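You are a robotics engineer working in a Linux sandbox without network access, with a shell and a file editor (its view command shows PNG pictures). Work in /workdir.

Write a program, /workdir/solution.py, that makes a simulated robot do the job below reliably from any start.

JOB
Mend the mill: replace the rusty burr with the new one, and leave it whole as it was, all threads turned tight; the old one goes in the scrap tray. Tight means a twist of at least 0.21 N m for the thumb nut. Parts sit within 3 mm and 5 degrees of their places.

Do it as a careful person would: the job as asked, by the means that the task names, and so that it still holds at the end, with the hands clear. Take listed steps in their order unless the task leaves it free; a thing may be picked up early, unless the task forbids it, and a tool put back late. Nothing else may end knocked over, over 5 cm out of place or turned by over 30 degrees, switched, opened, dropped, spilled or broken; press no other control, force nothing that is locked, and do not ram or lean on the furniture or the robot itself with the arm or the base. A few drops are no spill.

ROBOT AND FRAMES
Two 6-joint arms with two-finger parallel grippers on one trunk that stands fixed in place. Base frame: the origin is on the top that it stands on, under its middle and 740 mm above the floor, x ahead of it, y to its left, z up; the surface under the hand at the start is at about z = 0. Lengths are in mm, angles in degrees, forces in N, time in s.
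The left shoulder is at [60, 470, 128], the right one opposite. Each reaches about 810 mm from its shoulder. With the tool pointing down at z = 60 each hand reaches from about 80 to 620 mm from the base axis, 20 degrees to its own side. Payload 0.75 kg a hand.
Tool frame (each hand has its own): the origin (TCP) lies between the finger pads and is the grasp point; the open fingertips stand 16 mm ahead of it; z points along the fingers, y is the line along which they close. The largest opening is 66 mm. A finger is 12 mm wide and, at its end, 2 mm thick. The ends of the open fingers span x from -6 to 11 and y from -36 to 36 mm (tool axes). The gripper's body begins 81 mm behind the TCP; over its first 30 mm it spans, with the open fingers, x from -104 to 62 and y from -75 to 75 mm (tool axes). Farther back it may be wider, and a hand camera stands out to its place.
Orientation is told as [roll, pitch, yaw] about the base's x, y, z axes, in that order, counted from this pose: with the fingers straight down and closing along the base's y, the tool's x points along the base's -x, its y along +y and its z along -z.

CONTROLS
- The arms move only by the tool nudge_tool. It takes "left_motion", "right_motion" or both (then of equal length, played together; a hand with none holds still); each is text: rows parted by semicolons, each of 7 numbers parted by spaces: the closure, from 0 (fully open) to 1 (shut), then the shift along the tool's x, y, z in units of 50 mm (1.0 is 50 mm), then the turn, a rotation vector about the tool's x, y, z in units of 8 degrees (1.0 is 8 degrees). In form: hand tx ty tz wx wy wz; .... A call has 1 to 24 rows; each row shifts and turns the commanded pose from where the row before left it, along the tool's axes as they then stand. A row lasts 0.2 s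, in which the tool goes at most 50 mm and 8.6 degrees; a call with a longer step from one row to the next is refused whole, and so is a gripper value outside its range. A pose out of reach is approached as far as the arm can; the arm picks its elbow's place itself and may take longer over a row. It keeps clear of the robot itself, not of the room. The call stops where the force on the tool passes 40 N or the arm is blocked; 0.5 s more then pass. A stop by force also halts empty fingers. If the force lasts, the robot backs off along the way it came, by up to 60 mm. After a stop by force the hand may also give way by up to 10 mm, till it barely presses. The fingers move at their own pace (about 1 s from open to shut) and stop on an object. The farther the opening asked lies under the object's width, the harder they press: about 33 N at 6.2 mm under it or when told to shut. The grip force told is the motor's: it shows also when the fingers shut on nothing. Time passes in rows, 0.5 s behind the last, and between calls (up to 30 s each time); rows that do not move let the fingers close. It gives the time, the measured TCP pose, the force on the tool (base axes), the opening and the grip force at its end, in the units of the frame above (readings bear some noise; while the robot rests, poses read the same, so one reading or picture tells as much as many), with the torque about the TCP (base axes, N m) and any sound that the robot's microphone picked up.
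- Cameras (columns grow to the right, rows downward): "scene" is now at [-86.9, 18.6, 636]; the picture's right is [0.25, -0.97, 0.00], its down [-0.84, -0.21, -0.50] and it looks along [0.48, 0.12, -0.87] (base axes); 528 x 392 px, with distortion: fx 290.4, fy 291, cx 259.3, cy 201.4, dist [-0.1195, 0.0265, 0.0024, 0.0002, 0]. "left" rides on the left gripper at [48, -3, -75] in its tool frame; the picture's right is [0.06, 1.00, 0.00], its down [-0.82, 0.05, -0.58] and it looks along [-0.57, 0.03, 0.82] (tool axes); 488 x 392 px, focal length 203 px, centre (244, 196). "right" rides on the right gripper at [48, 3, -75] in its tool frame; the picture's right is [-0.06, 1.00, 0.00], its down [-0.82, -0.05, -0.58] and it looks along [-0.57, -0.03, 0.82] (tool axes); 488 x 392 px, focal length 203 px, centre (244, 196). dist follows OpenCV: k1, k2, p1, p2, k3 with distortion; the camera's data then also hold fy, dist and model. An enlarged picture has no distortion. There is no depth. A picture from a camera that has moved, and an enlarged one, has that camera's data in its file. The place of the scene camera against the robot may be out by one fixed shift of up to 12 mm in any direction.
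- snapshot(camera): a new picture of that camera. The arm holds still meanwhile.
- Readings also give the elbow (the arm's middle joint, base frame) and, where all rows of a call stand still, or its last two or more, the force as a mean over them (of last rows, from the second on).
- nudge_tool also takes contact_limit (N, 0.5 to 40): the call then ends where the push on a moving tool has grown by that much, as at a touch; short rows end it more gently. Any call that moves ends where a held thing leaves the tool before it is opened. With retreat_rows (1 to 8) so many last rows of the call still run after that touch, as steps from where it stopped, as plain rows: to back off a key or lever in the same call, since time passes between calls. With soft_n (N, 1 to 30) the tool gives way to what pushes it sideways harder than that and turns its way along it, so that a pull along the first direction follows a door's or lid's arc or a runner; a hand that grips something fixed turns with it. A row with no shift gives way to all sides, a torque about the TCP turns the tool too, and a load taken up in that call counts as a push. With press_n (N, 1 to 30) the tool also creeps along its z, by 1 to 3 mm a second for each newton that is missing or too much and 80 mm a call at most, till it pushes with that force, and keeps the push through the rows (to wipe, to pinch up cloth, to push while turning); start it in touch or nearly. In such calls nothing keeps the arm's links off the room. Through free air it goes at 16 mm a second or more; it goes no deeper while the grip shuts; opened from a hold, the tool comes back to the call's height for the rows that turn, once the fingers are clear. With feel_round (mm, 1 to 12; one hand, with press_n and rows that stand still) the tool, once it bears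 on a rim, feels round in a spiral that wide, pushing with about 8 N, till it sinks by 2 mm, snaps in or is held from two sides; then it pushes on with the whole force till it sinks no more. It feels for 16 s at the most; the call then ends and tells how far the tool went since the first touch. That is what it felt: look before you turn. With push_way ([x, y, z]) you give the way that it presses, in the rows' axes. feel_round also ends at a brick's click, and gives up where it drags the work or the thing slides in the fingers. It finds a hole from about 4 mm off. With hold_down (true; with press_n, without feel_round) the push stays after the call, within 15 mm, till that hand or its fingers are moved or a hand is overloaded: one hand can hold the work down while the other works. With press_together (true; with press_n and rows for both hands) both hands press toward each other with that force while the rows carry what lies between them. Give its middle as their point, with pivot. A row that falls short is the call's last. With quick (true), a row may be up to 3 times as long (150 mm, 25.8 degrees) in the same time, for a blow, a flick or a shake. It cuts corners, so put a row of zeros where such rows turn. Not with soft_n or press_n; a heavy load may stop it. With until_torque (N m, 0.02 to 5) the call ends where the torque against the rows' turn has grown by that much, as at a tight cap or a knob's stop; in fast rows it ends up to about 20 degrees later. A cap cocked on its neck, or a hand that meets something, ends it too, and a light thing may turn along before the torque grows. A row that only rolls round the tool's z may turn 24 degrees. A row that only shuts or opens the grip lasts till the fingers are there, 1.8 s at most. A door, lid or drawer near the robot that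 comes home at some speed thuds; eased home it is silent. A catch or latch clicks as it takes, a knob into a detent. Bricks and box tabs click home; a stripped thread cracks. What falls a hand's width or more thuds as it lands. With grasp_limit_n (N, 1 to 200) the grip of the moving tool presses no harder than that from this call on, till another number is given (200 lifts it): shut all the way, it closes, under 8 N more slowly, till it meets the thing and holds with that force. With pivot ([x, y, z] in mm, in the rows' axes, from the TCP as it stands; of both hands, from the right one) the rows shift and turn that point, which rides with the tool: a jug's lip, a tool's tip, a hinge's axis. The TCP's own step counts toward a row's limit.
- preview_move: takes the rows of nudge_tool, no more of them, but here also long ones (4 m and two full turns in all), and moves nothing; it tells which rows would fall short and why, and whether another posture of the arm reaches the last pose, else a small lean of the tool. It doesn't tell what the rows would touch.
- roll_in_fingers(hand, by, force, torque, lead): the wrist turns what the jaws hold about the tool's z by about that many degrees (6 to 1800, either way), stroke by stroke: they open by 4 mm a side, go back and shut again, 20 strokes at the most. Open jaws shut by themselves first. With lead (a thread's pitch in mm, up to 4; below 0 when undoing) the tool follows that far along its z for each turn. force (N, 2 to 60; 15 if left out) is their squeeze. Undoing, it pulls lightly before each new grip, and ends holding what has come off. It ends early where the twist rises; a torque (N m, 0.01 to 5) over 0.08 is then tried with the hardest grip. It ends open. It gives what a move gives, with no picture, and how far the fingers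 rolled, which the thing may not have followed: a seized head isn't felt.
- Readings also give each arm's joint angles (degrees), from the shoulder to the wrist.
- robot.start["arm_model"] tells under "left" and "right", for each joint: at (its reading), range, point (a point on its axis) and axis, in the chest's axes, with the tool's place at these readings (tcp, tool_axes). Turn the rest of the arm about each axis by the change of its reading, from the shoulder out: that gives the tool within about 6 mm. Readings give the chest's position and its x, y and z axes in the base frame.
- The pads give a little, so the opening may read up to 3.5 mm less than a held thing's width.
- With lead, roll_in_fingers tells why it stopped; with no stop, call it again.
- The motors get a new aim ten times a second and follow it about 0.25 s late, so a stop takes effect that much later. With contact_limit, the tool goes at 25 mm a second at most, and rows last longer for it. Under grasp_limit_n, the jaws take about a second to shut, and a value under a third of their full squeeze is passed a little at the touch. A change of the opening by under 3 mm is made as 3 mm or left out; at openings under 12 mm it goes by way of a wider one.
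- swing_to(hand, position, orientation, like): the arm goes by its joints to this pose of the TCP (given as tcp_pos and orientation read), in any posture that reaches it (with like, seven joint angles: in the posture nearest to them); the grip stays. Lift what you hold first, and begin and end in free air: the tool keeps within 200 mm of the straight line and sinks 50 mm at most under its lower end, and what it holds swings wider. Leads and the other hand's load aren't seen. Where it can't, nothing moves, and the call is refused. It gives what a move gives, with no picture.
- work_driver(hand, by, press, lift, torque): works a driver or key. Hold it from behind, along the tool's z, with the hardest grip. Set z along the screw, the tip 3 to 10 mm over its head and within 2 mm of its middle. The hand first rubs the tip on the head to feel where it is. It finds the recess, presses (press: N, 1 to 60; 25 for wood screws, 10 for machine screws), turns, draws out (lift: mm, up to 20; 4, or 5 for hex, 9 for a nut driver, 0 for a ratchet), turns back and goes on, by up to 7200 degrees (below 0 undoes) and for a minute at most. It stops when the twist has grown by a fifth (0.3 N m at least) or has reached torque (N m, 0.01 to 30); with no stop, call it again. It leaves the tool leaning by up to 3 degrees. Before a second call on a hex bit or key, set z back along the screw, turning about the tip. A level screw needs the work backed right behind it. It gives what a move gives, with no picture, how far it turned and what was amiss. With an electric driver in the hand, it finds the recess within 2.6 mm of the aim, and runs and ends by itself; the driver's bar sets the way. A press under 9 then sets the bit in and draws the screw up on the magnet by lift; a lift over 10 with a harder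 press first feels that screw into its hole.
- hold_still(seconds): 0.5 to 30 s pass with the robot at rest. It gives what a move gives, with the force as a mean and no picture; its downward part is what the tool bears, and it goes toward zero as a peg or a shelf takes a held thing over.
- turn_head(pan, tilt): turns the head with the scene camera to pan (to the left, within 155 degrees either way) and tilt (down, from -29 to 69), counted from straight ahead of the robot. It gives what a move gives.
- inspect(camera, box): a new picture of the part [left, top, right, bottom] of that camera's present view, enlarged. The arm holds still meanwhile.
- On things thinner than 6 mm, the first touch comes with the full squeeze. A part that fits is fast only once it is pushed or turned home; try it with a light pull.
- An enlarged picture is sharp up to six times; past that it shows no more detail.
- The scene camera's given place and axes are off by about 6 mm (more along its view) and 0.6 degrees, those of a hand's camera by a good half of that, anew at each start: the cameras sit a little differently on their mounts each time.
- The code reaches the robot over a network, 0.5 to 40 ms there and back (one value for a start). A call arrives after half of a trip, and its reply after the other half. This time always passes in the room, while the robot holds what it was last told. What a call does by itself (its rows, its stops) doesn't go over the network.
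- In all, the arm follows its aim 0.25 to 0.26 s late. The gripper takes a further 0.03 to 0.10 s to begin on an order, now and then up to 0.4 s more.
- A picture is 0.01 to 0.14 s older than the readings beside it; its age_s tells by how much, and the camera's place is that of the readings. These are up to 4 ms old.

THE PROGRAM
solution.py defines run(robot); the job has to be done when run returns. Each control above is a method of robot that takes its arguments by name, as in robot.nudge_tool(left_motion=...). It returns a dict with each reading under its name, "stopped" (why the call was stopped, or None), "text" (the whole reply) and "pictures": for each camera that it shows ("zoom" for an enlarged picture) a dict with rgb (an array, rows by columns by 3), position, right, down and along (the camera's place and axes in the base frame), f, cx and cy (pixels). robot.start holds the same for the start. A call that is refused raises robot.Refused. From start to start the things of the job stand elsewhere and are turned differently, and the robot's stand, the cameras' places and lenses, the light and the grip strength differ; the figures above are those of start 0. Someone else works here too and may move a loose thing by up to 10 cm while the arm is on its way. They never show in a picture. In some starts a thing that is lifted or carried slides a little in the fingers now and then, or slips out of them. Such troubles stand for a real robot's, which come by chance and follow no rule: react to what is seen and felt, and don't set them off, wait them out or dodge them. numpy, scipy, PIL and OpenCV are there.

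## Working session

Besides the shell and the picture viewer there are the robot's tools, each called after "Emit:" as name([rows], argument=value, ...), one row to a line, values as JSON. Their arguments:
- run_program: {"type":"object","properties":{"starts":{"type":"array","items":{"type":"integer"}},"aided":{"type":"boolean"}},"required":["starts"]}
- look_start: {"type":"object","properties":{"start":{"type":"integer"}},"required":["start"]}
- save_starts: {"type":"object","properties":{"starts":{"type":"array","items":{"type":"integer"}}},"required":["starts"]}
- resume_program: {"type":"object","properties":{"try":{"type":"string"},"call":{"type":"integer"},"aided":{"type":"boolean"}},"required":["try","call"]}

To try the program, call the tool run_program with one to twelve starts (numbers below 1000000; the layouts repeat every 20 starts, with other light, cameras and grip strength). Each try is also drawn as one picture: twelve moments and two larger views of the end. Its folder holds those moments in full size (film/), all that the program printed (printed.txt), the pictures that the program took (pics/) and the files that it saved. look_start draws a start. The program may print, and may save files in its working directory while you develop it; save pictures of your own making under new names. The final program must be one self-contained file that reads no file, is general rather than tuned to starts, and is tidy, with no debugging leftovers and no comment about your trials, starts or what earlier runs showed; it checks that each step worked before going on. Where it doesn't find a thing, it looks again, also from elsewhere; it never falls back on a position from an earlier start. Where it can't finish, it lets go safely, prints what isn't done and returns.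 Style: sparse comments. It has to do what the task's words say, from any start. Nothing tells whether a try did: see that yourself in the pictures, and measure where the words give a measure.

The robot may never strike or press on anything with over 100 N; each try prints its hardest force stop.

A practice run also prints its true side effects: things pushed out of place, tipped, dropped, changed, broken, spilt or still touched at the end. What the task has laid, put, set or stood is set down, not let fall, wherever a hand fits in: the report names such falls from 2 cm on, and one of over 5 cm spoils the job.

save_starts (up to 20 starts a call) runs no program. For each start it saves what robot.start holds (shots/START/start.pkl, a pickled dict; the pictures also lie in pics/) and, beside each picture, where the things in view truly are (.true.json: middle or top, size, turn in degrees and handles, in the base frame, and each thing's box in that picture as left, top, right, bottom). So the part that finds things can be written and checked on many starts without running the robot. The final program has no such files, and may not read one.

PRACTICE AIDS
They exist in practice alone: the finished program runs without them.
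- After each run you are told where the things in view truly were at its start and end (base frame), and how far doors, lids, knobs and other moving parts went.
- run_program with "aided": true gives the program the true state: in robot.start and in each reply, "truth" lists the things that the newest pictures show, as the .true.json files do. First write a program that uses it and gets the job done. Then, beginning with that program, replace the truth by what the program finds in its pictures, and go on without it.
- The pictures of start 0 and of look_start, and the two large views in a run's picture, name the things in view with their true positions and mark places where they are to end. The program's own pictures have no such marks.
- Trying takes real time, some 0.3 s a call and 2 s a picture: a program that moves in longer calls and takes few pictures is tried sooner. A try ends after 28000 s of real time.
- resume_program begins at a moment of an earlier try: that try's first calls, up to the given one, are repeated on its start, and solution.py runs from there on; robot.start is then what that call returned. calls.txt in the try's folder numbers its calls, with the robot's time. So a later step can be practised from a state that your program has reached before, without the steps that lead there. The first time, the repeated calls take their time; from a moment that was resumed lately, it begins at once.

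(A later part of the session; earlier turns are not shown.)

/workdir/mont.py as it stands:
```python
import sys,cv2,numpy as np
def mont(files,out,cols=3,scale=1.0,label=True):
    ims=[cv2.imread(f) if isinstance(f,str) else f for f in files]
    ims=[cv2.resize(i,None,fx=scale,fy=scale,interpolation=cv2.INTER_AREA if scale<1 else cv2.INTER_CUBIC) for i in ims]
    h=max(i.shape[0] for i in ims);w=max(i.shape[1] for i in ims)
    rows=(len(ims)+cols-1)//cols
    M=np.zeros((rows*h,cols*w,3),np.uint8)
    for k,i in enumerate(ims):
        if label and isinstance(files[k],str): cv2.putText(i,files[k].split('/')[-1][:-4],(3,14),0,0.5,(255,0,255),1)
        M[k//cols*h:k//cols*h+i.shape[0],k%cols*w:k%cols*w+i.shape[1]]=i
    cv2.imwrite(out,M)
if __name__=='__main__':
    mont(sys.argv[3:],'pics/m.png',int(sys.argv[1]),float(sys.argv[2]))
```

```bash
cd /workdir && cat src/c_vision.py src/d_arm.py
```

```text
# ---------------------------------------------------------------- vision

class Thing:
    """A shape with its pose on another thing, in a hand or in the room."""

    def __init__(self, name, shape, T, on=None):
        self.name, self.shape, self.T, self.on = name, shape, T, on

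    def pose(self):
        return self.T if self.on is None else self.on.pose() @ self.T

    def put_on(self, on):
        self.T = self.pose() if on is None else inv(on.pose()) @ self.pose()
        self.on = on


class Picture:
    def __init__(self, data, T=None):
        self.rgb = data['rgb']
        self.h, self.w = self.rgb.shape[:2]
        self.f, self.c = data['f'], np.array([data['cx'], data['cy']]) - 0.5
        if data.get('dist') is not None:
            K = np.array([[self.f, 0, self.c[0]], [0, data.get('fy', self.f), self.c[1]], [0, 0, 1]])
            plain = np.array([[self.f, 0, self.c[0]], [0, self.f, self.c[1]], [0, 0, 1]])
            self.rgb = cv2.undistort(self.rgb, K, np.array(data['dist'], float), None, plain)
        axes = np.array([data['right'], data['down'], data['along']], float).T
        self.T = frame(Rotation.from_matrix(axes).as_matrix(), data['position']) if T is None else T
        self.img = cv2.GaussianBlur(self.rgb.astype(np.float32), (0, 0), 0.8)
        self.maps = {}

    def project(self, P):
        P = (np.asarray(P, float) - self.T[:3, 3]) @ self.T[:3, :3]
        return self.c + self.f * P[..., :2] / np.maximum(P[..., 2:], 1.0)

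    def ray(self, uv):
        return self.T[:3, :3] @ unit(np.r_[uv - self.c, self.f])

    def on_level(self, uv, z):
        d = self.ray(uv)
        return self.T[:3, 3] + d * (z - self.T[2, 3]) / min(d[2], -1e-3)

    def inside(self, uv, margin=3):
        return (uv > margin).all(-1) & (uv < [self.w - 1 - margin, self.h - 1 - margin]).all(-1)

    def box_round(self, P, zoom):
        half = np.array([self.w, self.h]) / zoom / 2
        uv = np.clip(self.project(P), half, [self.w, self.h] - half)
        return [int(round(v)) for v in (*(uv - half), *(uv + half))]

    def outline(self, things, others=()):
        """Rows of thing number, point on the thing, pixel and edge normal for the edges in view."""
        bodies = [(t.shape, t.pose()) for t in (*things, *(o for o in others if o not in things))]
        out = []
        for i, (shape, T) in enumerate(bodies[:len(things)]):
            eye = apply(inv(T), self.T[:3, 3])
            E = shape.edges(eye, self.f / max(norm(eye - [0, 0, shape.mid]), 60))
            E = E[self.inside(self.project(apply(T, E[:, :3])))]
            for other, To in bodies:
                E = E[~other.hides(apply(inv(To), self.T[:3, 3]), apply(inv(To) @ T, E[:, :3]))]
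            uv = self.project(apply(T, E[:, :3]))
            along = unit(self.project(apply(T, E[:, :3] + 0.1 * E[:, 3:])) - uv)
            out.append(np.c_[np.full(len(E), i), E[:, :3], uv, along[:, 1], -along[:, 0]])
        return np.vstack(out)

    def edges_across(self, S, reach):
        """Places and strengths of the edges met along each outline point's normal."""
        s = np.arange(-reach - 1, reach + 2, dtype=np.float32)
        uv, n, colour = S[:, None, 4:6], S[:, None, 6:8], 0
        for aside in (-1.5, 0, 1.5):
            xy = (uv + aside * n[..., ::-1] * [-1, 1] + s[None, :, None] * n).astype(np.float32)
            colour = colour + cv2.remap(self.img, xy[..., 0], xy[..., 1], cv2.INTER_LINEAR,
                                        borderMode=cv2.BORDER_REPLICATE) / 3
        g = np.linalg.norm(colour[:, 2:] - colour[:, :-2], axis=2) / 2
        a, b, c = g[:, :-2], g[:, 1:-1], g[:, 2:]
        peak = (b > a) & (b >= c)
        at = s[2:-2] + np.where(peak, 0.5 * (a - c) / np.minimum(a - 2 * b + c, -1e-6), 0)
        return at, np.where(peak, b ** 2 / (b ** 2 + 16), 0)

    def edge_maps(self, blur):
        if blur not in self.maps:
            gx, gy = (cv2.Sobel(self.img, cv2.CV_32F, i, 1 - i) / 8 for i in (1, 0))
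            xx, xy, yy = (gx * gx).sum(2), (gx * gy).sum(2), (gy * gy).sum(2)
            self.maps[blur] = []
            for a in np.arange(12) * np.pi / 6:
                m = np.maximum((np.cos(a) * (xx - yy) + 2 * np.sin(a) * xy) / (xx + yy + 25), 0) ** 2
                m = cv2.dilate(m.astype(np.float32), np.ones((3, 3)))
                self.maps[blur].append(cv2.GaussianBlur(m, (0, 0), blur))
        return self.maps[blur]

    def best_shift(self, S, reach, blur=1.5):
        """The shift in pixels that lays the outline best on the picture's edges, and its score."""
        if len(S) < 12:
            return np.zeros(2), 0.0
        S, size = S[::1 + len(S) // 400], 2 * reach + 1
        maps = [cv2.copyMakeBorder(m, *[reach] * 4, cv2.BORDER_CONSTANT, value=0.1) for m in self.edge_maps(blur)]
        total = np.zeros((size, size), np.float32)
        bins = np.round(np.arctan2(S[:, 7], S[:, 6]) * 12 / np.pi).astype(int) % 12
        for (u, v), b in zip(np.round(S[:, 4:6]).astype(int), bins):
            total += maps[b][v:v + size, u:u + size]
        v, u = np.unravel_index(total.argmax(), total.shape)
        return np.array([u - reach, v - reach], float), float(total.max()) / len(S)


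def seek(pic, root, things, guesses, reach, others=(), level=True, blur=1.5):
    """Poses of root, best first, from sliding each guess over the picture.

    A level search keeps the guess's height; otherwise it is swung about the camera.
    """
    kept, found = root.T, []
    base = np.eye(4) if root.on is None else root.on.pose()
    for T in guesses:
        for span in (reach, 5):
            root.T = inv(base) @ T
            shift, score = pic.best_shift(pic.outline(things, others), span, blur)
            middle = apply(T, [0, 0, root.shape.mid])
            uv = pic.project(middle)
            if level:
                T = moved(T, pic.on_level(uv + shift, middle[2]) - middle)
            else:
                R = turn(np.degrees(np.cross(pic.ray(uv), pic.ray(uv + shift))))
                T = frame(R, pic.T[:3, 3] - R @ pic.T[:3, 3]) @ T
        found.append((score, T))
    root.T = kept
    return sorted(found, key=lambda f: -f[0])


def fit(pics, free, things, others=(), widths=(4, 2.5, 1.5, 1.0)):
    """Moves the free things (each with its spread in shift and turn) till the edges of things match.

    Returns each thing's share of matched edges and the information matrix of the motion.
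    """
    start = {t: t.T for t in free}
    spread = np.concatenate([np.array(s, float) for s in free.values()])
    used = np.flatnonzero(spread)

    def place(x):
        d = np.zeros(len(spread))
        d[used] = x
        for t, step in zip(free, d.reshape(-1, 6)):
            t.T = jog(start[t], step, t.shape.mid)

    def offsets(x):
        place(x)
        poses, out = np.array([t.pose() for t in things]), []
        for pic, S in views:
            T = poses[S[:, 0].astype(int)]
            P = np.einsum('nij,nj->ni', T[:, :3, :3], S[:, 1:4]) + T[:, :3, 3]
            out.append(((pic.project(P) - S[:, 4:6]) * S[:, 6:8]).sum(1))
        return np.concatenate(out)

    x, prior = np.zeros(len(used)), np.diag(spread[used] ** -2.0)
    for width in widths:
        views = [(pic, S) for pic in pics for S in [pic.outline(things, others)] if len(S)]
        if not views:
            return dict.fromkeys(things, 0.0), prior
        met = [pic.edges_across(S, int(3 * width + 2)) for pic, S in views]
        at, strength = (np.vstack([m[k] for m in met]) for k in (0, 1))
        J = np.array([offsets(x + e) for e in 1e-3 * np.eye(len(x))]).T / 1e-3
        d = np.zeros(len(at))
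        for _ in range(5):
            like = strength * np.exp(-0.5 * ((at - d[:, None]) / width) ** 2)
            total = like.sum(1) + 1e-9
            weighted = J.T * total / (total + 0.15) / (4 * width ** 2)
            H = weighted @ J + prior
            step = np.linalg.solve(H, weighted @ ((like * at).sum(1) / total - d) - prior @ x)
            x, d = x + step, d + J @ step
        place(x)
    owner, match = np.concatenate([S[:, 0] for _, S in views]), like.max(1)
    return {t: float(match[owner == i].sum() / ((owner == i).sum() + 5)) for i, t in enumerate(things)}, H


# ---------------------------------------------------------------- arms

class Chain:
    """Kinematics of one arm, from the model that the robot gives."""

    def __init__(self, start, hand):
        model = start['arm_model'][hand]
        chest = frame(np.array(start['chest axes'], float).T, start['chest position'])
        self.used = [i for i, axis in enumerate(model['axis']) if np.any(axis)]
        self.at, self.range, point, axis = (np.array(model[k], float)[self.used]
                                            for k in ('at', 'range', 'point', 'axis'))
        self.point, self.axis = apply(chest, point), unit(axis) @ chest[:3, :3].T
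        axes = Rotation.from_matrix(np.array(model['tool_axes'], float).T).as_matrix()
        self.home = chest @ frame(axes, model['tcp'])

    def forward(self, q):
        T, joints = np.eye(4), []
        for R, axis, point in zip(turn(self.axis * (q - self.at)[:, None]), self.axis, self.point):
            joints.append((T[:3, :3] @ axis, apply(T, point)))
            T = T @ frame(R, point - R @ point)
        T = T @ self.home
        axis, point = np.array(joints).transpose(1, 0, 2)
        return T, np.c_[np.radians(np.cross(axis, T[:3, 3] - point)), axis].T

    def inverse(self, goal, q):
        weight = np.array([1, 1, 1, 4, 4, 4.0])
        for _ in range(40):
            T, J = self.forward(q)
            miss, J = gap(T, goal) * weight, J * weight[:, None]
            if np.abs(miss).max() < 0.01:
                return q
            step = np.linalg.solve(J.T @ J + 0.02 * np.eye(6), J.T @ miss)
            q = q + step * min(1, 20 / np.abs(step).max())
        return None


class Arm:
    """One arm. Poses given to it are true poses; it allows for its joints' offsets and its sag."""

    def __init__(self, robot, hand):
        self.robot, self.hand, self.state = robot, hand, robot.start
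        self.chain = Chain(robot.start, hand)
        self.shoulder = self.chain.point[1]
        self.offsets, self.base, self.closure = np.zeros(6), np.eye(4), 0.0
        self.mount = inv(self.read()) @ Picture(robot.start['pictures'][hand]).T
        self.fingers = Thing('fingers', finger_bulk(66), np.eye(4), self)
        self.views = []
        self.update(robot.start)
        self.rest()

    def read(self):
        R = Rotation.from_euler('xyz', self.state[self.hand + '_orientation'], degrees=True).as_matrix()
        return frame(R @ DOWN, self.state[self.hand + '_tcp_pos'])

    def update(self, reply):
        self.state = {k: v for k, v in reply.items() if k != 'pictures'}
        q = np.array(reply[self.hand + '_joint angles'], float)[self.chain.used]
        exact = self.chain.inverse(self.read(), q)
        self.q = q if exact is None else exact
        self.width = reply[self.hand + '_gripper_width']
        self.force = np.array(reply[self.hand + '_contact_force'])
        self.torque = np.array(reply[self.hand + '_ft_torque'])
        self.fingers.shape = finger_bulk(self.width)
        self.true = self.base @ self.chain.forward(self.q + self.offsets)[0]
        show(self)  #DEV

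    def pose(self):
        return self.true

    def rest(self):
        """After a call that chose its own end: the command now stands where the arm is."""
        self.aim, self.trim, self.goal = self.read(), np.zeros(6), self.true

    def joints_for(self, T):
        """Joint readings at which the tool is truly at T, or None."""
        T = inv(self.base) @ T
        wrist = apply(T, [0, 0, -200]) - self.shoulder
        q = self.chain.at.copy()
        q[0] = bearing(wrist) * self.chain.axis[0, 2]
        q[1:] = [0, 90, 0, 80, 0]
        about = self.chain.forward(q)
        twist = wrap(bearing(T[:3, 1]) - bearing(about[0][:3, 1]))
        q[5] = twist * np.sign(about[1][5, 5])
        q = self.chain.inverse(T, q)
        return None if q is None else q - self.offsets

    def reaches(self, *poses, margin=5):
        for T in poses:
            q = self.joints_for(T)
            if q is None or q[2] < 22 + margin or q[4] < 8 or \
                    (q < self.chain.range[:, 0] + margin).any() or (q > self.chain.range[:, 1] - margin).any():
                return False
        return True

    def reading_for(self, T):
        q = self.joints_for(T)
        if q is None:
            raise Trouble('a pose is out of reach')
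        return self.chain.forward(q)[0]

    def send(self, aims, **options):
        """Plays one row for each commanded pose; tells whether all of them were played."""
        for first in range(0, len(aims), 24):
            rows = []
            for T in aims[first:first + 24]:
                step = inv(self.aim) @ T
                rows.append([self.closure, *step[:3, 3] / 50, *rotvec(step[:3, :3]) / 8])
                self.aim = T
            text = '; '.join(' '.join('%.5f' % v for v in row) for row in rows)
            self.update(self.robot.nudge_tool(**{self.hand + '_motion': text}, **options))
            if self.state['stopped']:
                self.rest()
                return False
        return True

    def move(self, *poses, step=30.0, **options):
        """Goes through the poses on straight lines, by at most step a row."""
        aims, last = [], self.aim
        for T in poses:
            aim = moved(self.reading_for(T), self.trim)
            d = gap(last, aim)
            n = int(np.ceil(max(norm(d[:3]) / step, norm(d[3:]) / min(8, 1 + step / 3), 0.5)))
            aims += [moved(last, d * (k + 1) / n) for k in range(n)]
            last = aim
        self.goal = poses[-1]
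        return self.send(aims, **options)

    def settle(self, T=None, tolerance=(0.8, 1.5, 0.7), tries=6):
        """Trims the command till the tool rests within the tolerance (sideways, height, angle) of T."""
        if T is not None:
            self.move(T, step=8)
        for _ in range(tries):
            miss = gap(self.true, self.goal)
            if all(np.array([norm(miss[:2]), abs(miss[2]), norm(miss[3:])]) < tolerance):
                return True
            self.trim = np.clip(self.trim + 0.8 * miss, -np.repeat([20, 4], 3), np.repeat([20, 4], 3))
            self.move(self.goal, step=8)
        return False

    def wait(self, seconds=0.5):
        self.update(self.robot.hold_still(seconds=seconds))

    def grip(self, width, **options):
        self.closure = float(np.clip(1 - width / 66, 0, 1))
        self.send([self.aim] * 3, **options)

    def look(self, at=None, zoom=1.0):
        T = self.true @ self.mount
        if at is None:
            return Picture(self.robot.snapshot(camera=self.hand)['pictures'][self.hand], T)
        view = Picture(self.robot.start['pictures'][self.hand], T)
        return Picture(self.robot.inspect(camera=self.hand, box=view.box_round(at, zoom))['pictures']['zoom'], T)

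    def find_mount(self):
        """Measures where the camera sits from the dark fingers against the light table."""
        pic = self.look(apply(self.true, [0, 0, 0]), 2)
        grey = pic.img.max(2, keepdims=True)
        dark = np.percentile(grey, 15)
        pic.img = np.repeat(np.clip(grey, dark + 35, dark + 150), 3, 2)
        tips, along = Thing('fingertips', finger_edges(self.width), self.true), pic.T[:3, 2]
        best = (0.0, self.true)
        for depth in range(-12, 13, 3):
            tips.T = moved(self.true, depth * along)
            shift, _ = pic.best_shift(pic.outline([tips]), 35)
            tips.T = moved(tips.T, pic.T[:3, :2] @ shift * 98 / pic.f)
            score = fit([pic], {tips: [4, 4, 4, 0.3, 0.3, 0.3]}, [tips], widths=(5, 3, 2, 1.2))[0][tips]
            best = max(best, (score, tips.T), key=lambda b: b[0])
        tips.T = best[1]
        note('mount', [pic], [tips], best[0], (inv(best[1]) @ pic.T)[:3, 3])  #DEV
        if best[0] > 0.8:
            self.mount = inv(best[1]) @ pic.T
        return best[0] > 0.8

    def learn(self, seen, information, anchor, height):
        """Adds a view of the anchor, seen at another pose than its own, and fits the joints' offsets anew."""
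        known = np.linalg.inv(np.linalg.inv(information) + np.diag([0.5, 0.5, 0.5, 0.15, 0.15, 0.2]) ** 2)
        self.views.append((self.q, inv(self.true) @ seen, np.linalg.cholesky(known).T))
        pivot = upright(z=height)

        def base(v):
            return upright(*anchor[:2, 3] + v[6:8], v[8]) @ upright(yaw=v[9]) @ upright(*-anchor[:2, 3])

        def misses(v):
            out = [v / [1.2, 0.6, 0.8, 2.5, 2, 3, 12, 12, 1.0, 2]]
            for q, relative, weight in self.views:
                T = base(v) @ self.chain.forward(q + v[:6])[0] @ relative
                out.append(weight @ gap(np.eye(4), inv(anchor @ pivot) @ T @ pivot))
            return np.concatenate(out)

        v = least_squares(misses, np.zeros(10), loss='soft_l1', f_scale=3).x
        goal = self.reading_for(self.goal)
        self.offsets, self.base = v[:6], base(v)
        self.update(self.state)
        self.goal = moved(self.true, gap(self.read(), goal))
        log('learn', self.hand, v, misses(v)[10:].round(1))  #DEV
```

```bash
cd /workdir && cat src/dev.py exp/common.py build.py lib.py exp/d1.py
```

```text
import pickle, base64, time, zlib
np.set_printoptions(precision=2, suppress=True, linewidth=220)
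DEV = dict(n=0, calls=0, truth=None, save=True, t0=time.time())
def log(*a):
    with open('log.txt', 'a') as f:
        f.write('[%d] ' % DEV['calls'] + ' '.join(('%.2f' % x) if isinstance(x, (float, np.floating)) else str(x) for x in a) + '\n')
def show(arm):
    r, h = arm.state, arm.hand
    log('   .', h[0], r['time_s'], arm.true[:3, 3], np.array(r[h + '_orientation']), 'F', arm.force, 'T', arm.torque, 'w', arm.width, r[h + '_gripper_force'], r['stopped'] or '', *[l for l in r['text'].split('\n') if not l.startswith(('left', 'right', 'chest', 'head', 'time'))])
def overlay(pic, things, others=()):
    im = pic.rgb[:, :, ::-1].copy()
    if things:
        for row in pic.outline(things, others):
            u, v = np.round(row[4:6]).astype(int)
            im[v:v + 2, u:u + 2] = [(255, 0, 255), (0, 255, 0), (255, 255, 0), (0, 0, 255), (255, 0, 0), (0, 128, 255), (255, 255, 255), (128, 0, 255)][int(row[0]) % 8]
    return im
def note(tag, pics, things, *a, others=()):
    DEV['n'] += 1
    log('NOTE', DEV['n'], tag, *a)
    if not DEV['save']: return
    for k, pic in enumerate(pics):
        cv2.imwrite('n%03d_%d_%s.jpg' % (DEV['n'], k, tag.replace(' ', '_')), overlay(pic, things, others))
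    rec = dict(tag=tag, pics=[dict(jpg=cv2.imencode('.jpg', p.rgb, [1, 96])[1], f=p.f, c=p.c, T=p.T) for p in pics], things=[(t.name, t.pose()) for t in things], others=[(t.name, t.pose()) for t in others],
               width=[t.on.width for t in others if t.name == 'fingers'], truth=DEV['truth'])
    pickle.dump(rec, open('n%03d.pkl' % DEV['n'], 'wb'))
def truth(name):
    for t in DEV['truth'] or []:
        if t['name'] == name: return t
def tlog(*names):
    for n in names:
        t = truth(n)
        if t: log('TRUTH', n, t['centre'], t['yaw'], t['tilt'])
class Spy:
    def __init__(s, robot, start=None):
        s.robot, s.start, s.Refused = robot, start or robot.start, robot.Refused
        DEV['truth'] = robot.start.get('truth')
    def __getattr__(s, name):
        def call(**kw):
            r = getattr(s.robot, name)(**kw)
            DEV['calls'] += 1
            if r.get('truth'): DEV['truth'] = r['truth']
            return r
        return call
class Pk(pickle.Pickler):
    def persistent_id(s, o):
        if isinstance(o, Spy): return 'robot'
        if isinstance(o, type) and o.__name__ in globals() and globals()[o.__name__] is o: return 'cls ' + o.__name__
        if isinstance(o, Shape):
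            for k, v in globals().items():
                if v is o: return 'cls ' + k
def checkpoint(job, tag):
    import io
    b = io.BytesIO(); Pk(b).dump((job, DEV['calls'], DEV['n']))
    open('ck_%s.bin' % tag.replace(' ', '_'), 'wb').write(b.getvalue())
    if DEV.get('start') is None:
        DEV['start'] = 1; pickle.dump(job.robot.start, open('start.pkl', 'wb'))
    log('CHECKPOINT', tag, 'real %.0f' % (time.time() - DEV['t0']))
def restore(robot):
    import io
    start, blob = pickle.loads(zlib.decompress(base64.b64decode(STATE)))
    spy = Spy(robot, start)
    class U(pickle.Unpickler):
        def persistent_load(s, pid): return spy if pid == 'robot' else globals()[pid[4:]]
    job, DEV['calls'], DEV['n'] = U(io.BytesIO(blob)).load()
    return job
class J: pass
def see(j,arm,zoom=1.8,reach=0,extra={},at=None,tag='see',wide=True):
    things=[j.mill]+[t for t in j.parts if t.on is not None]+[j.shaft]
    ot=[arm.fingers]
    pics=[]
    if wide:
        pics=[arm.look()]
        if reach:
            j.mill.T=seek(pics[0],j.mill,things,[j.mill.T@upright(yaw=y) for y in (-8,-4,0,4,8)],reach,ot,level=False)[0][1]
        fit(pics,{j.mill:[8,8,8,3,3,1]},things,ot)
    pics.append(arm.look(apply(j.mill.T,[0,0,150]) if at is None else at,zoom))
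    sc,H=fit(pics,{j.mill:[8,8,8,3,3,1],**extra},things,ot,(2.5,1.5,1,1))
    note(tag,pics,things,{t.name:round(s,2) for t,s in sc.items()},gap(j.anchor,j.mill.T),others=ot)
    return H
def roll(a,by,rise=0,rate=24,**o):
    n=int(np.ceil(abs(by)/rate)); A=a.aim
    return a.send([A@upright(0,0,-rise*(k+1)/n,by*(k+1)/n) for k in range(n)],**o)
def shots(j,a,at,zooms,tag,things=None):
    a.wait()
    pics=[a.look()]+[a.look(at,z) for z in zooms]
    note(tag,pics,things or [j.mill,j.shaft]+j.parts,others=[a.fingers])
    return pics
def mill_at(j,p,yaw,pitch=0):
    return hand_at(apply(j.anchor,p),yaw,pitch)
def up(T,dz): return moved(T,[0,0,dz])
def lift(j,a,total,names,step=3,n=2):
    for k in range(int(total/step/n)):
        a.move(up(a.goal,step*n),step=step)
    note('lift',[a.look()],[j.mill,j.shaft]); tlog(*names)
def setdown(j,a,thing,xy,yaw,pitch,width,name,high=270):
    off=a.true[2,3]-thing.pose()[2,3]
    a.move(hand_at([*a.goal[:2,3],high],bearing(-a.goal[:3,0]),pitch),hand_at([*xy,high],yaw,pitch),hand_at([*xy,off+40],yaw,pitch))
    shots(j,a,apply(thing.pose(),[0,0,10]),[2],thing.name+'held',[thing]); tlog(name)
    a.move(hand_at([*xy,off+20],yaw,pitch),step=4)
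    a.move(hand_at([*xy,off-12],yaw,pitch),step=4,contact_limit=6); a.rest()
    a.grip(width); thing.put_on(None); a.move(up(a.true,50),step=10); a.grip(66); shots(j,a,apply(thing.T,[0,0,8]),[2],thing.name+'down',[thing]); tlog(name)
    a.move(hand_at([*xy,high],yaw,pitch))
def views(j,a,at,zooms,tag,vs):
    for k,(p,y,pitch) in enumerate(vs):
        T=hand_at(p,y,pitch)
        if not a.reaches(T): log('skip',k); continue
        a.move(hand_at([*a.goal[:2,3],max(240,a.goal[2,3])],bearing(-a.goal[:3,0]),0),hand_at([*p[:2],max(240,p[2])],y,pitch),T); shots(j,a,at,zooms,tag+'%d'%k)
    a.move(hand_at([*p[:2],240],y,pitch))
import sys,glob,re,pickle,zlib,base64,io
# usage: build.py final | build.py main.py [run_dir checkpoint]
parts=sorted(glob.glob('src/[a-z]_*.py'))
src=''.join(open(p).read() for p in parts)
if sys.argv[1]=='final':
    src=''.join(l for l in src.splitlines(True) if '#DEV' not in l)
    open('solution.py','w').write(src)
else:
    src+='\n'+open('src/dev.py').read()
    if len(sys.argv)>2:
        blob=open(f'{sys.argv[2]}/ck_{sys.argv[3]}.bin','rb').read()
        st=pickle.load(open(f'{sys.argv[2]}/start.pkl','rb'))
        src+='\nSTATE=%r\n'%base64.b64encode(zlib.compress(pickle.dumps((st,blob)))).decode()
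        print([l for l in open(f'{sys.argv[2]}/log.txt') if 'CHECKPOINT '+sys.argv[3].replace('_',' ')+' real' in l])
    src+='\n'+open('exp/common.py').read()+'\n'+open(sys.argv[1]).read()
    open('solution.py','w').write(src)
compile(src,'solution.py','exec')
import glob,pickle,cv2,numpy as np,os
_src=''.join(open(p).read() for p in sorted(glob.glob('/workdir/src/[a-z]_*.py')))
exec(compile(_src,'src','exec'))
exec(open('/workdir/src/dev.py').read())
def log(*a): print(*a)
from mont import mont
def load(run,n):
    if '/' not in str(run): run=glob.glob('/workdir/runs/%03d_*'%int(run))[0]
    r=pickle.load(open('%s/n%03d.pkl'%(run,n),'rb')); pics=[]
    for p in r['pics']:
        T=p['T']; pic=Picture(dict(rgb=cv2.imdecode(p['jpg'],1),f=p['f'],cx=p['c'][0]+.5,cy=p['c'][1]+.5,right=T[:3,0],down=T[:3,1],along=T[:3,2],position=T[:3,3]),T); pics.append(pic)
    r['P']=pics; r['poses']=dict(r['things']+r['others'])
    r['fingers']=[Thing('fingers',finger_bulk(r['width'][0]),r['poses']['fingers'])] if r['width'] else []
    return r
def bundle(build,x0,sig,widths=(4,2.5,1.5,1,1)):
    """build(x)-> list of (pics,things,others)"""
    names=list(x0); x=np.array([x0[n] for n in names],float); xs=x.copy(); prior=np.diag([sig[n]**-2. for n in names])
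    def pts(x,masks=None):
        out=[];ms=[];k=0
        for pics,things,others in build(dict(zip(names,x))):
            for pic in pics:
                S=[]
                for t in things:
                    T=t.pose(); eye=apply(inv(T),pic.T[:3,3])
                    if masks is None: sc=pic.f/max(norm(eye-[0,0,t.shape.mid]),60)
                    else: sc=masks[k][1]
                    E=t.shape.edges(eye,sc); P=apply(T,E[:,:3]); uv=pic.project(P)
                    if masks is None:
                        m=pic.inside(uv)
                        for o in list(things)+list(others):
                            Io=inv(o.pose()); m&=~o.shape.hides(apply(Io,pic.T[:3,3]),apply(Io,P))
                        ms.append((m,sc,uv))
                    else:
                        m=masks[k][0]
                        if len(m)!=len(uv): uv=masks[k][2]; E=np.zeros((len(m),6))
                    k+=1
                    al=unit(pic.project(apply(T,E[:,:3]+.1*E[:,3:]))-uv)
                    S.append(np.c_[np.zeros((len(uv),4)),uv,al[:,1],-al[:,0]][m])
                out.append((pic,np.vstack(S)))
        return out,ms
    for w in widths:
        V,ms=pts(x); S=np.vstack([s for _,s in V])
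        met=[p.edges_across(s,int(3*w+2)) for p,s in V if len(s)]; at,st=(np.vstack([m[k] for m in met]) for k in (0,1))
        J=np.array([((np.vstack([s for _,s in pts(x+e,ms)[0]])[:,4:6]-S[:,4:6])*S[:,6:8]).sum(1) for e in 1e-4*np.eye(len(x))]).T/1e-4
        J[np.abs(J)>200]=0
        d=np.zeros(len(at))
        for _ in range(6):
            like=st*np.exp(-.5*((at-d[:,None])/w)**2); tot=like.sum(1)+1e-9; W=J.T*tot/(tot+.15)/(4*w*w); H=W@J+prior
            step=np.linalg.solve(H,W@((like*at).sum(1)/tot-d)-prior@(x-xs)); x=x+step; d=d+J@step
    sd=np.sqrt(np.diag(np.linalg.inv(H)))
    print('match',like.max(1).mean())
    return dict(zip(names,x)),dict(zip(names,sd))
def posevars(x0,sig,name,spread):
    for k,s in enumerate(spread):
        if s: x0[name+'.%d'%k]=0; sig[name+'.%d'%k]=s
def posed(x,name,T,mid): return jog(T,np.array([x.get(name+'.%d'%k,0) for k in range(6)]),mid)
def box_lines(lo,hi):
    out=[]
    for ax in range(3):
        o=[k for k in range(3) if k!=ax]
        for a in (lo,hi):
            for b in (lo,hi):
                p=np.zeros(3);q=np.zeros(3);p[ax]=lo[ax];q[ax]=hi[ax];p[o[0]]=q[o[0]]=a[o[0]];p[o[1]]=q[o[1]]=b[o[1]]; out.append((p,q))
    return out
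class J: pass
def see(j,arm,zoom=1.8,reach=0,extra={},at=None):
    things=[j.mill]+[t for t in j.parts if t.on is not None]+[j.shaft]
    ot=[arm.fingers]
    pics=[arm.look()]
    if reach:
        j.mill.T=seek(pics[0],j.mill,things,[j.mill.T@upright(yaw=y) for y in (-8,-4,0,4,8)],reach,ot,level=False)[0][1]
    fit(pics,{j.mill:[8,8,8,3,3,3]},things,ot)
    pics.append(arm.look(apply(j.mill.T,[0,0,150]) if at is None else at,zoom))
    sc,H=fit(pics,{j.mill:[8,8,8,3,3,3],**extra},things,ot,(2.5,1.5,1,1))
    note('see',pics,things,{t.name:round(s,2) for t,s in sc.items()},gap(j.anchor,j.mill.T),others=ot)
    return H
def run(robot):
    j=J(); j.robot=robot=Spy(robot); t=truth('coffee mill')
    j.anchor=upright(*t['centre'][:2],0,t['yaw']); j.mill=Thing('mill',MILL,j.anchor); j.shaft=Thing('shaft',SHAFT,np.eye(4),j.mill)
    j.parts=[Thing(n,s,upright(z=z),j.mill) for n,s,z in (('ring',RING,93),('hopper',HOPPER,119),('crank',CRANK,178),('nut',NUT,188))]
    j.arm=a=Arm(robot,'left'); m=j.anchor[:3,3]; u=unit((m-a.shoulder)*[1,1,0]); j.az=az=bearing(u)
    a.move(hand_at([300,470,250],0)); a.find_mount()
    for k,(back,z,pitch) in enumerate([(130,300,0),(170,180,25),(30,260,0)]):
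        if k==2: a.move(hand_at(m-u*150+[0,0,270],az,0))
        a.move(hand_at(m-u*back+[0,0,z],az,pitch)); a.wait()
        j.mill.T=j.anchor; H=see(j,a,reach=40 if k==0 else 15); a.learn(j.mill.T,H,j.anchor,MILL.mid); j.mill.T=j.anchor
    a.settle(j.mill.T@hand_at([0,0,232],az-t['yaw'])); a.grip(44); see(j,a)
    checkpoint(j,'above')
    a.settle(j.mill.T@hand_at([0,0,208],az-t['yaw']),(0.4,0.8,0.5),10); see(j,a,3,at=apply(j.mill.T,[0,0,200]))
    checkpoint(j,'atnut')
    a.grip(0); a.wait(); see(j,a,3,at=apply(j.mill.T,[0,0,200])); tlog('thumb nut','coffee mill','mill crank')
    for k in range(2):
        r=robot.roll_in_fingers(hand='left',by=-360,force=30,lead=-1.0); a.update(r); a.rest()
        see(j,a,3,at=apply(j.mill.T,[0,0,200]),extra={j.parts[3]:[.3,.3,3,1,1,0]}); tlog('thumb nut','coffee mill','mill crank'); log(j.parts[3].T[:3,3])
    checkpoint(j,'rolled')
```

```bash
cd /workdir && cat geo3.py geo4.py; cat mont.py raw.py L.sh; cat shots/0/pics/000_scene.true.json | head -120; ls shots/0 shots/0/pics runs
```

```text
from lib import *
recs={n:load(r,n) for r,n in [(16,43),(16,44),(16,45),(16,51),(16,52),(16,53),(16,54),(17,56),(17,57),(17,59),(15,34),(15,35),(15,36)]}
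dims=dict(so=31.4,si=28.3,sz=97,cr=12,cz=97,shr=4.95,sq=3.5,sqz0=178,sqz1=186.5,sqz2=187.5,tr=3,tip=2,rr=27,rc=25.3,rcz=32.3,ri=15.5,br=18.5,bz=12,bz0=0,bt=10,bh=5.4)
x0=dict(dims); sig={k:1.0 for k in dims}
for n in recs: posevars(x0,sig,'m%d'%n,[3,3,3,1,1,1])
posevars(x0,sig,'ring',[2,2,0,0,0,0]); posevars(x0,sig,'burr',[1,1,0,0,0,0])
def build(x):
    g=type('G',(),x)
    mill=Shape(profile=[(g.so,93),(g.so,g.sz),(g.si,g.sz),(g.si,93),(g.cr,93),(g.cr,g.cz),(5,g.cz)],boxes=MILL.boxes,circles=[(g.so,g.sz),(g.so,93),(g.si,g.sz),(g.si,93),(g.cr,g.cz),(g.cr,93)],rods=MILL.rods,mid=90)
    s=g.sq
    shaft=Shape(profile=[(g.shr,97),(g.shr,g.sqz0),(3,g.sqz0),(3,197),(g.tip,198),(0,198)],boxes=[((-s+.2,-s+.2,178),(s-.2,s-.2,g.sqz1))],sides=[(g.shr,100,g.shr,g.sqz0),(g.tr,189,g.tr,196.5)],circles=[(g.shr,g.sqz0),(g.tip,198)],
        lines=square(s,g.sqz1)+[((a*s,b*s,g.sqz0),(a*s,b*s,g.sqz1)) for a in (-1,1) for b in (-1,1)],mid=170)
    ring=Shape(profile=[(g.rr,0),(g.rr,g.rcz),(g.rc,34),(g.ri,34),(g.ri,25)],circles=[(g.rr,g.rcz),(g.rc,34),(g.ri,34)],sides=[(g.rr,5,g.rr,g.rcz)],mid=30)
    burr=Shape(profile=[(g.br,g.bz0),(g.br,g.bz),(g.bt,28),(g.bh,28),(g.bh,0)],circles=[(g.br,g.bz0),(g.bt,28),(g.bh,28)],sides=[(g.br,g.bz0,g.br,g.bz),(g.br,g.bz,g.bt,28)],mid=14)
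    out=[]
    for n,r in recs.items():
        M=Thing('mill',mill,posed(x,'m%d'%n,r['poses']['mill'],140)); th=[M,Thing('shaft',shaft,np.eye(4),M)]; ot=list(r['fingers'])
        if n<40: th.append(Thing('hopper',HOPPER,upright(z=119),M))
        if n<46: th.append(Thing('ring',ring,posed(x,'ring',upright(z=93),0) if n>40 else upright(z=93),M))
        if n<55: th.append(Thing('burr',burr,posed(x,'burr',upright(z=97),0),M))
        else: ot.append(Thing('b',burr,upright(z={56:127,57:163,59:200}[n]),M))
        out.append((r['P'],th,ot))
    return out
x,sd=bundle(build,x0,sig,(6,4,2.5,1.5,1,1))
for k in x:
    if k[0]!='m': print(k,'%.2f +- %.2f'%(x[k],sd[k]))
mont([overlay(p[-1],t,o) for p,t,o in build(x)][:12],'pics/m.png',4,0.9)
from lib import *
recs={n:load(13,n) for n in (18,20,22,24,26)}
for n in recs: recs[n]['P']+=load(13,n+1)['P']
dims=dict(h=10,hole=3.8,bw=6,b0=2,b1=8,bl=92,kx=83,k0=7,k1=13,kz1=22,kz2=29,kt=8)
x0=dict(dims); sig={k:1.5 for k in dims}
for n in recs: posevars(x0,sig,'m%d'%n,[3,3,3,1,1,1])
posevars(x0,sig,'crank',[.5,.5,.5,1,2,1])
def build(x):
    g=type('G',(),x)
    hub=((-g.h,-g.h,0),(g.h,g.h,10)); bar=((g.h,-g.bw,g.b0),(g.bl,g.bw,g.b1))
    crank=Shape(boxes=[hub,bar,((g.kx-9,-9,12),(g.kx+9,9,34))],lines=box_lines(*hub)+box_lines(*bar)[:4]+square(g.hole,10),sides=[(g.k0,g.b1+1,g.k1,g.kz1,g.kx),(g.k1,g.kz1,g.k1,g.kz2,g.kx)],circles=[(g.k1,g.kz2,g.kx)],mid=5)
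    out=[]
    for n,r in recs.items():
        M=Thing('mill',MILL,posed(x,'m%d'%n,r['poses']['mill'],140)); th=[M,Thing('shaft',SHAFT,np.eye(4),M),Thing('hopper',HOPPER,upright(z=119),M),Thing('crank',crank,posed(x,'crank',jog(upright(z=178.3),np.array([0,0,0,0,4.6,0]),5),5),M)]
        out.append((r['P'],th,r['fingers']))
    return out
x,sd=bundle(build,x0,sig,(8,6,4,2.5,1.5,1,1))
for k in x:
    if k[0]!='m': print(k,'%.2f +- %.2f'%(x[k],sd[k]))
mont([overlay(p[k],t,o) for p,t,o in build(x) for k in (1,2)],'pics/m.png',4,0.95)
import sys,cv2,numpy as np
def mont(files,out,cols=3,scale=1.0,label=True):
    ims=[cv2.imread(f) if isinstance(f,str) else f for f in files]
    ims=[cv2.resize(i,None,fx=scale,fy=scale,interpolation=cv2.INTER_AREA if scale<1 else cv2.INTER_CUBIC) for i in ims]
    h=max(i.shape[0] for i in ims);w=max(i.shape[1] for i in ims)
    rows=(len(ims)+cols-1)//cols
    M=np.zeros((rows*h,cols*w,3),np.uint8)
    for k,i in enumerate(ims):
        if label and isinstance(files[k],str): cv2.putText(i,files[k].split('/')[-1][:-4],(3,14),0,0.5,(255,0,255),1)
        M[k//cols*h:k//cols*h+i.shape[0],k%cols*w:k%cols*w+i.shape[1]]=i
    cv2.imwrite(out,M)
if __name__=='__main__':
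    mont(sys.argv[3:],'pics/m.png',int(sys.argv[1]),float(sys.argv[2]))
import sys,pickle,cv2,numpy as np
from mont import mont
# raw.py cols scale run n:k ...
run=sys.argv[3]; fs=[]
for a in sys.argv[4:]:
    if '/' in a: run=a; continue
    n,k=a.split(':'); r=pickle.load(open('%s/n%03d.pkl'%(run,int(n)),'rb'))
    im=cv2.imdecode(r['pics'][int(k)]['jpg'],1)[:,:,::-1]
    f='pics/r%s_%s_%s.png'%(n,k,r['tag'].replace(' ','_')); cv2.imwrite(f,im); fs.append(f)
mont(fs,'pics/m.png',int(sys.argv[1]),float(sys.argv[2]))
#!/bin/bash
# last run dir
ls -d /workdir/runs/* | tail -1
{"time_s": 0.0, "things": [{"name": "coffee mill", "centre": [216.0, 131.0, 99.0], "size": [150.0, 150.0, 198.0], "yaw": -82.0, "tilt": 0, "foot_top_z": [0.0, 198.0], "box": [208, 181, 276, 249]}, {"name": "new burr", "centre": [223.0, 348.0, 23.0], "size": [38.0, 36.0, 28.0], "yaw": 4.0, "tilt": 0, "foot_top_z": [9.0, 37.0], "box": [154, 186, 170, 202]}, {"name": "ring burr", "centre": [216.0, 131.0, 110.0], "size": [54.0, 54.0, 34.0], "yaw": -82.0, "tilt": 0, "foot_top_z": [93.0, 127.0], "box": [232, 183, 253, 210]}, {"name": "bean hopper", "centre": [216.0, 131.0, 145.0], "size": [104.0, 104.0, 51.0], "yaw": -82.0, "tilt": 0, "foot_top_z": [119.0, 170.0], "box": [213, 158, 266, 206]}, {"name": "mill crank", "centre": [222.0, 89.0, 196.0], "size": [105.0, 26.0, 36.0], "yaw": -82.0, "tilt": 0, "foot_top_z": [178.0, 214.0], "box": [233, 164, 291, 183]}, {"name": "thumb nut", "centre": [216.0, 131.0, 196.0], "size": [28.0, 27.0, 16.0], "yaw": -82.0, "tilt": 0, "foot_top_z": [188.0, 204.0], "box": [231, 162, 246, 179]}, {"name": "rusty burr", "centre": [216.0, 131.0, 111.0], "size": [38.0, 36.0, 28.0], "yaw": -82.0, "tilt": 0, "foot_top_z": [97.0, 125.0], "box": [234, 187, 248, 198]}, {"name": "mill scrap",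 "top": [301.0, -48.0, 4.0], "size": [114.0, 94.0], "yaw": -77.0}, {"name": "small yellow t-shirt", "centre": [298.0, -461.0, 32.0], "corners": [[197.0, -410.0, 4.0], [345.0, -578.0, 8.0], [397.0, -505.0, 2.0], [227.0, -361.0, 3.0]], "top_z": 111.0, "own_corners": [[219.0, -465.0, 1.0], [291.0, -457.0, 1.0], [347.0, -559.0, 1.0], [243.0, -384.0, 1.0]], "lies_open": 0.21, "neck": [382.0, -484.0, 5.0], "box": [446, 201, 526, 280]}, {"name": "spare part board", "centre": [252.0, 314.0, 5.0], "size": [90.0, 90.0, 9.0], "yaw": -102.0, "tilt": 0, "foot_top_z": [0.0, 9.0], "box": [163, 171, 203, 211]}, {"name": "coffee mill leaflet", "centre": [548.0, 131.0, 133.0], "size": [420.0, 193.0, 265.0], "yaw": -95.0, "tilt": 0, "foot_top_z": [0.0, 265.0], "box": [196, 15, 376, 165]}]}runs:
002_start1
003_start0
004_start0
005_start0
006_start0
007_start0
008_start11
008_start5
009_start0
010_start0
011_start0
012_start0
013_start0
014_start0
015_start0
016_start0
017_start0
018_start0
019_start0
020_start0

shots/0:
pics
start.pkl

shots/0/pics:
000_left.json
000_left.png
000_left.true.json
000_right.json
000_right.png
000_right.true.json
000_scene.json
000_scene.png
000_scene.true.json
```

```bash
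cd /workdir && python3 mont.py 4 0.9 $(for i in 0 1 2 3 4 5 6 7 8 9 10 11; do echo shots/$i/pics/000_scene.png; done)
```

```text
(no output)
```

View /workdir/pics/m.png

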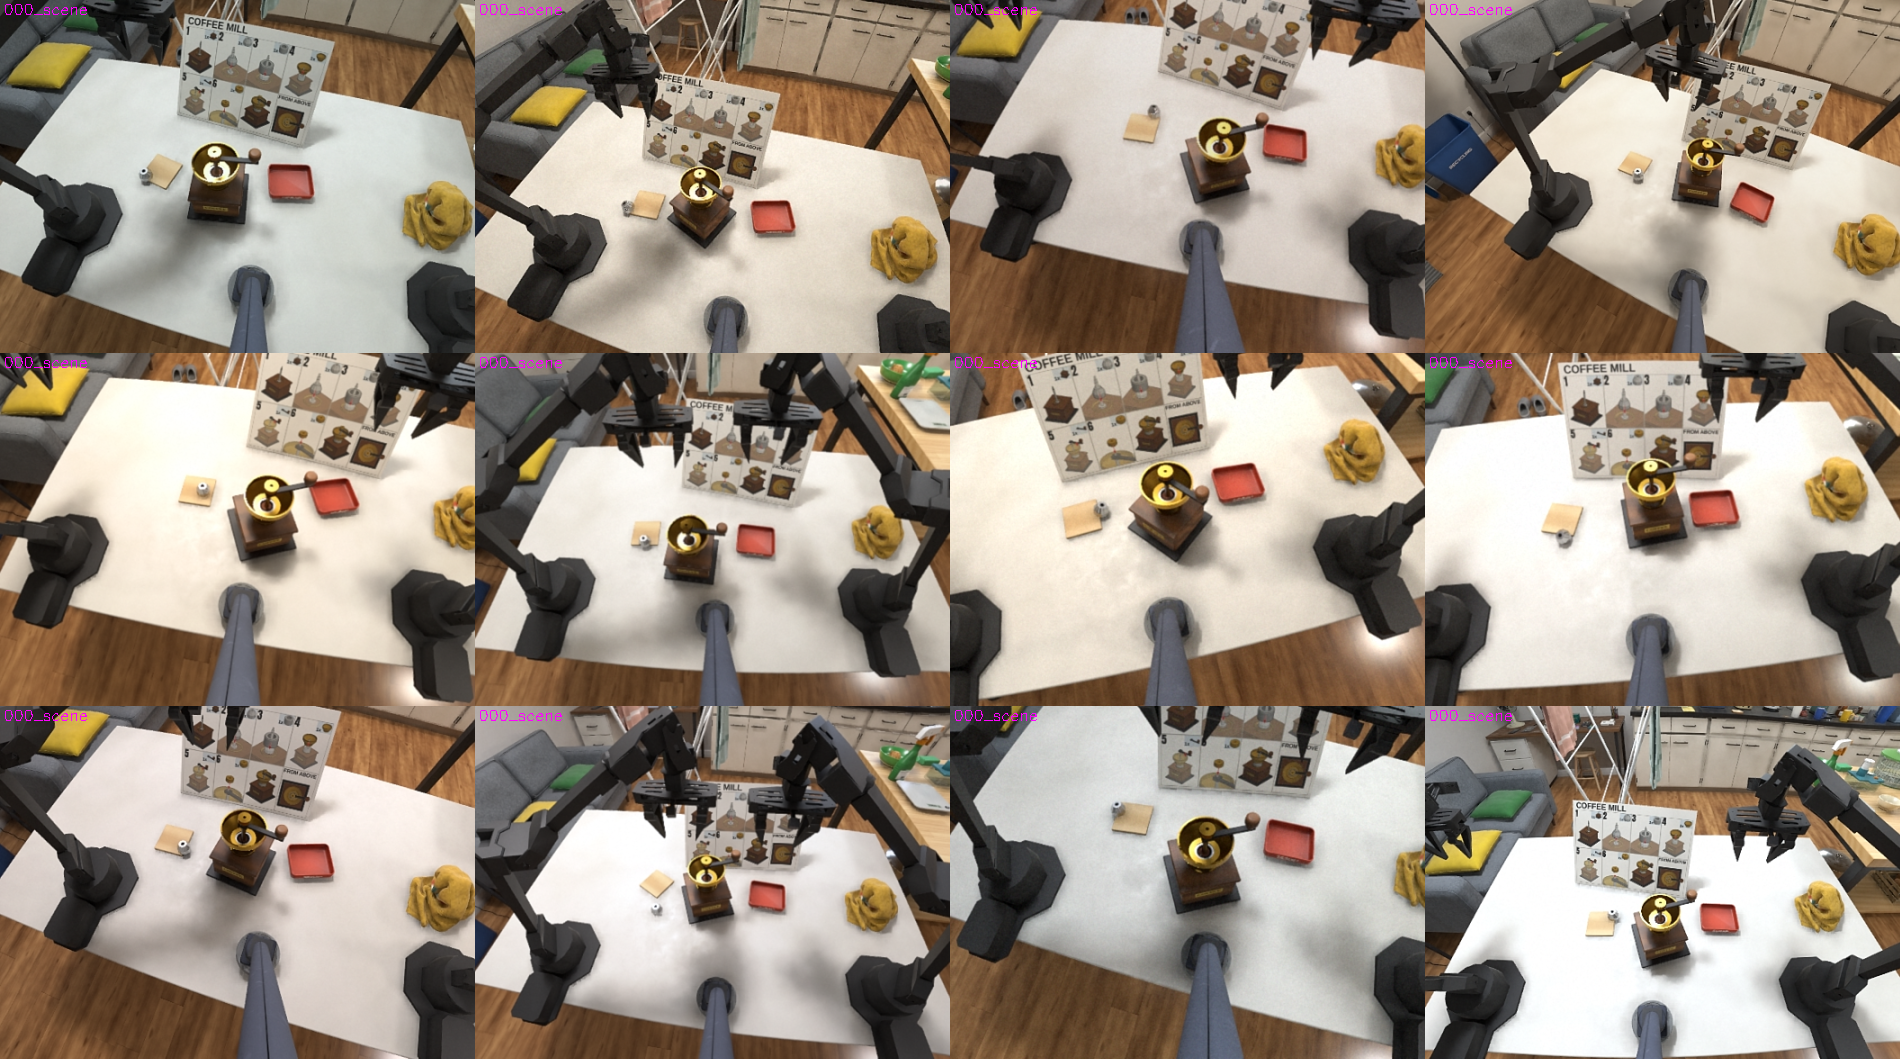

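```bash
cd /workdir && for r in 013 015 016 017 018 019 020; do echo $r: $(ls runs/${r}_start0/*.jpg | sed 's/.*\/n0//; s/.jpg//' | tr '\n' ' '); done | cut -c1-1500
```

```text
013: 15_0_nutheld 15_1_nutheld 16_0_nutheld2 16_1_nutheld2 17_0_nutdown 17_1_nutdown 18_0_crank0 18_1_crank0 19_0_z 20_0_crank1 20_1_crank1 21_0_z 22_0_crank2 22_1_crank2 23_0_z 24_0_crank3 24_1_crank3 25_0_z 26_0_crank4 26_1_crank4 27_0_z 28_0_athub 28_1_athub 29_0_hubgrip 29_1_hubgrip 30_0_crankup 30_1_crankup
015: 29_0_level 30_0_lift 31_0_crankup 31_1_crankup 32_0_crankheld 32_1_crankheld 33_0_crankdown 33_1_crankdown 34_0_shaft0 34_1_shaft0 34_2_shaft0 35_0_shaft1 35_1_shaft1 35_2_shaft1 36_0_shaft2 36_1_shaft2 36_2_shaft2 37_0_atrim 38_0_rimgrip 39_0_lift 40_0_hopperup
016: 41_0_hopperheld 41_1_hopperheld 42_0_hopperdown 42_1_hopperdown 43_0_ring0 43_1_ring0 44_0_ring1 44_1_ring1 45_0_atring 45_1_atring 46_0_ringgrip 46_1_ringgrip 47_0_lift 48_0_ringup 48_1_ringup 49_0_ringheld 49_1_ringheld 50_0_ringdown 50_1_ringdown 51_0_burr0 51_1_burr0 52_0_burr1 52_1_burr1 53_0_burr2 53_1_burr2 54_0_atburr 54_1_atburr
017: 55_0_burrgrip 55_1_burrgrip 56_0_lift 57_0_lift 58_0_lift 59_0_burrup 59_1_burrup 59_2_burrup 60_0_bare0 60_1_bare0 61_0_bare1 61_1_bare1
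018: 60_0_t 61_0_t 62_0_t 63_0_t 64_0_t 65_0_t 66_0_t 67_0_t 68_0_t
019:
020:ls: cannot access 'runs/019_start0/*.jpg': No such file or directory
ls: cannot access 'runs/020_start0/*.jpg': No such file or directory
```

```bash
cd /workdir && python3 raw.py 4 0.95 runs/017_start0 55:1 59:0 59:1 59:2 60:1 runs/016_start0 52:1 48:1 50:1 runs/013_start0 15:1 17:1 30:1 runs/015_start0 34:2
```

```text
(no output)
```

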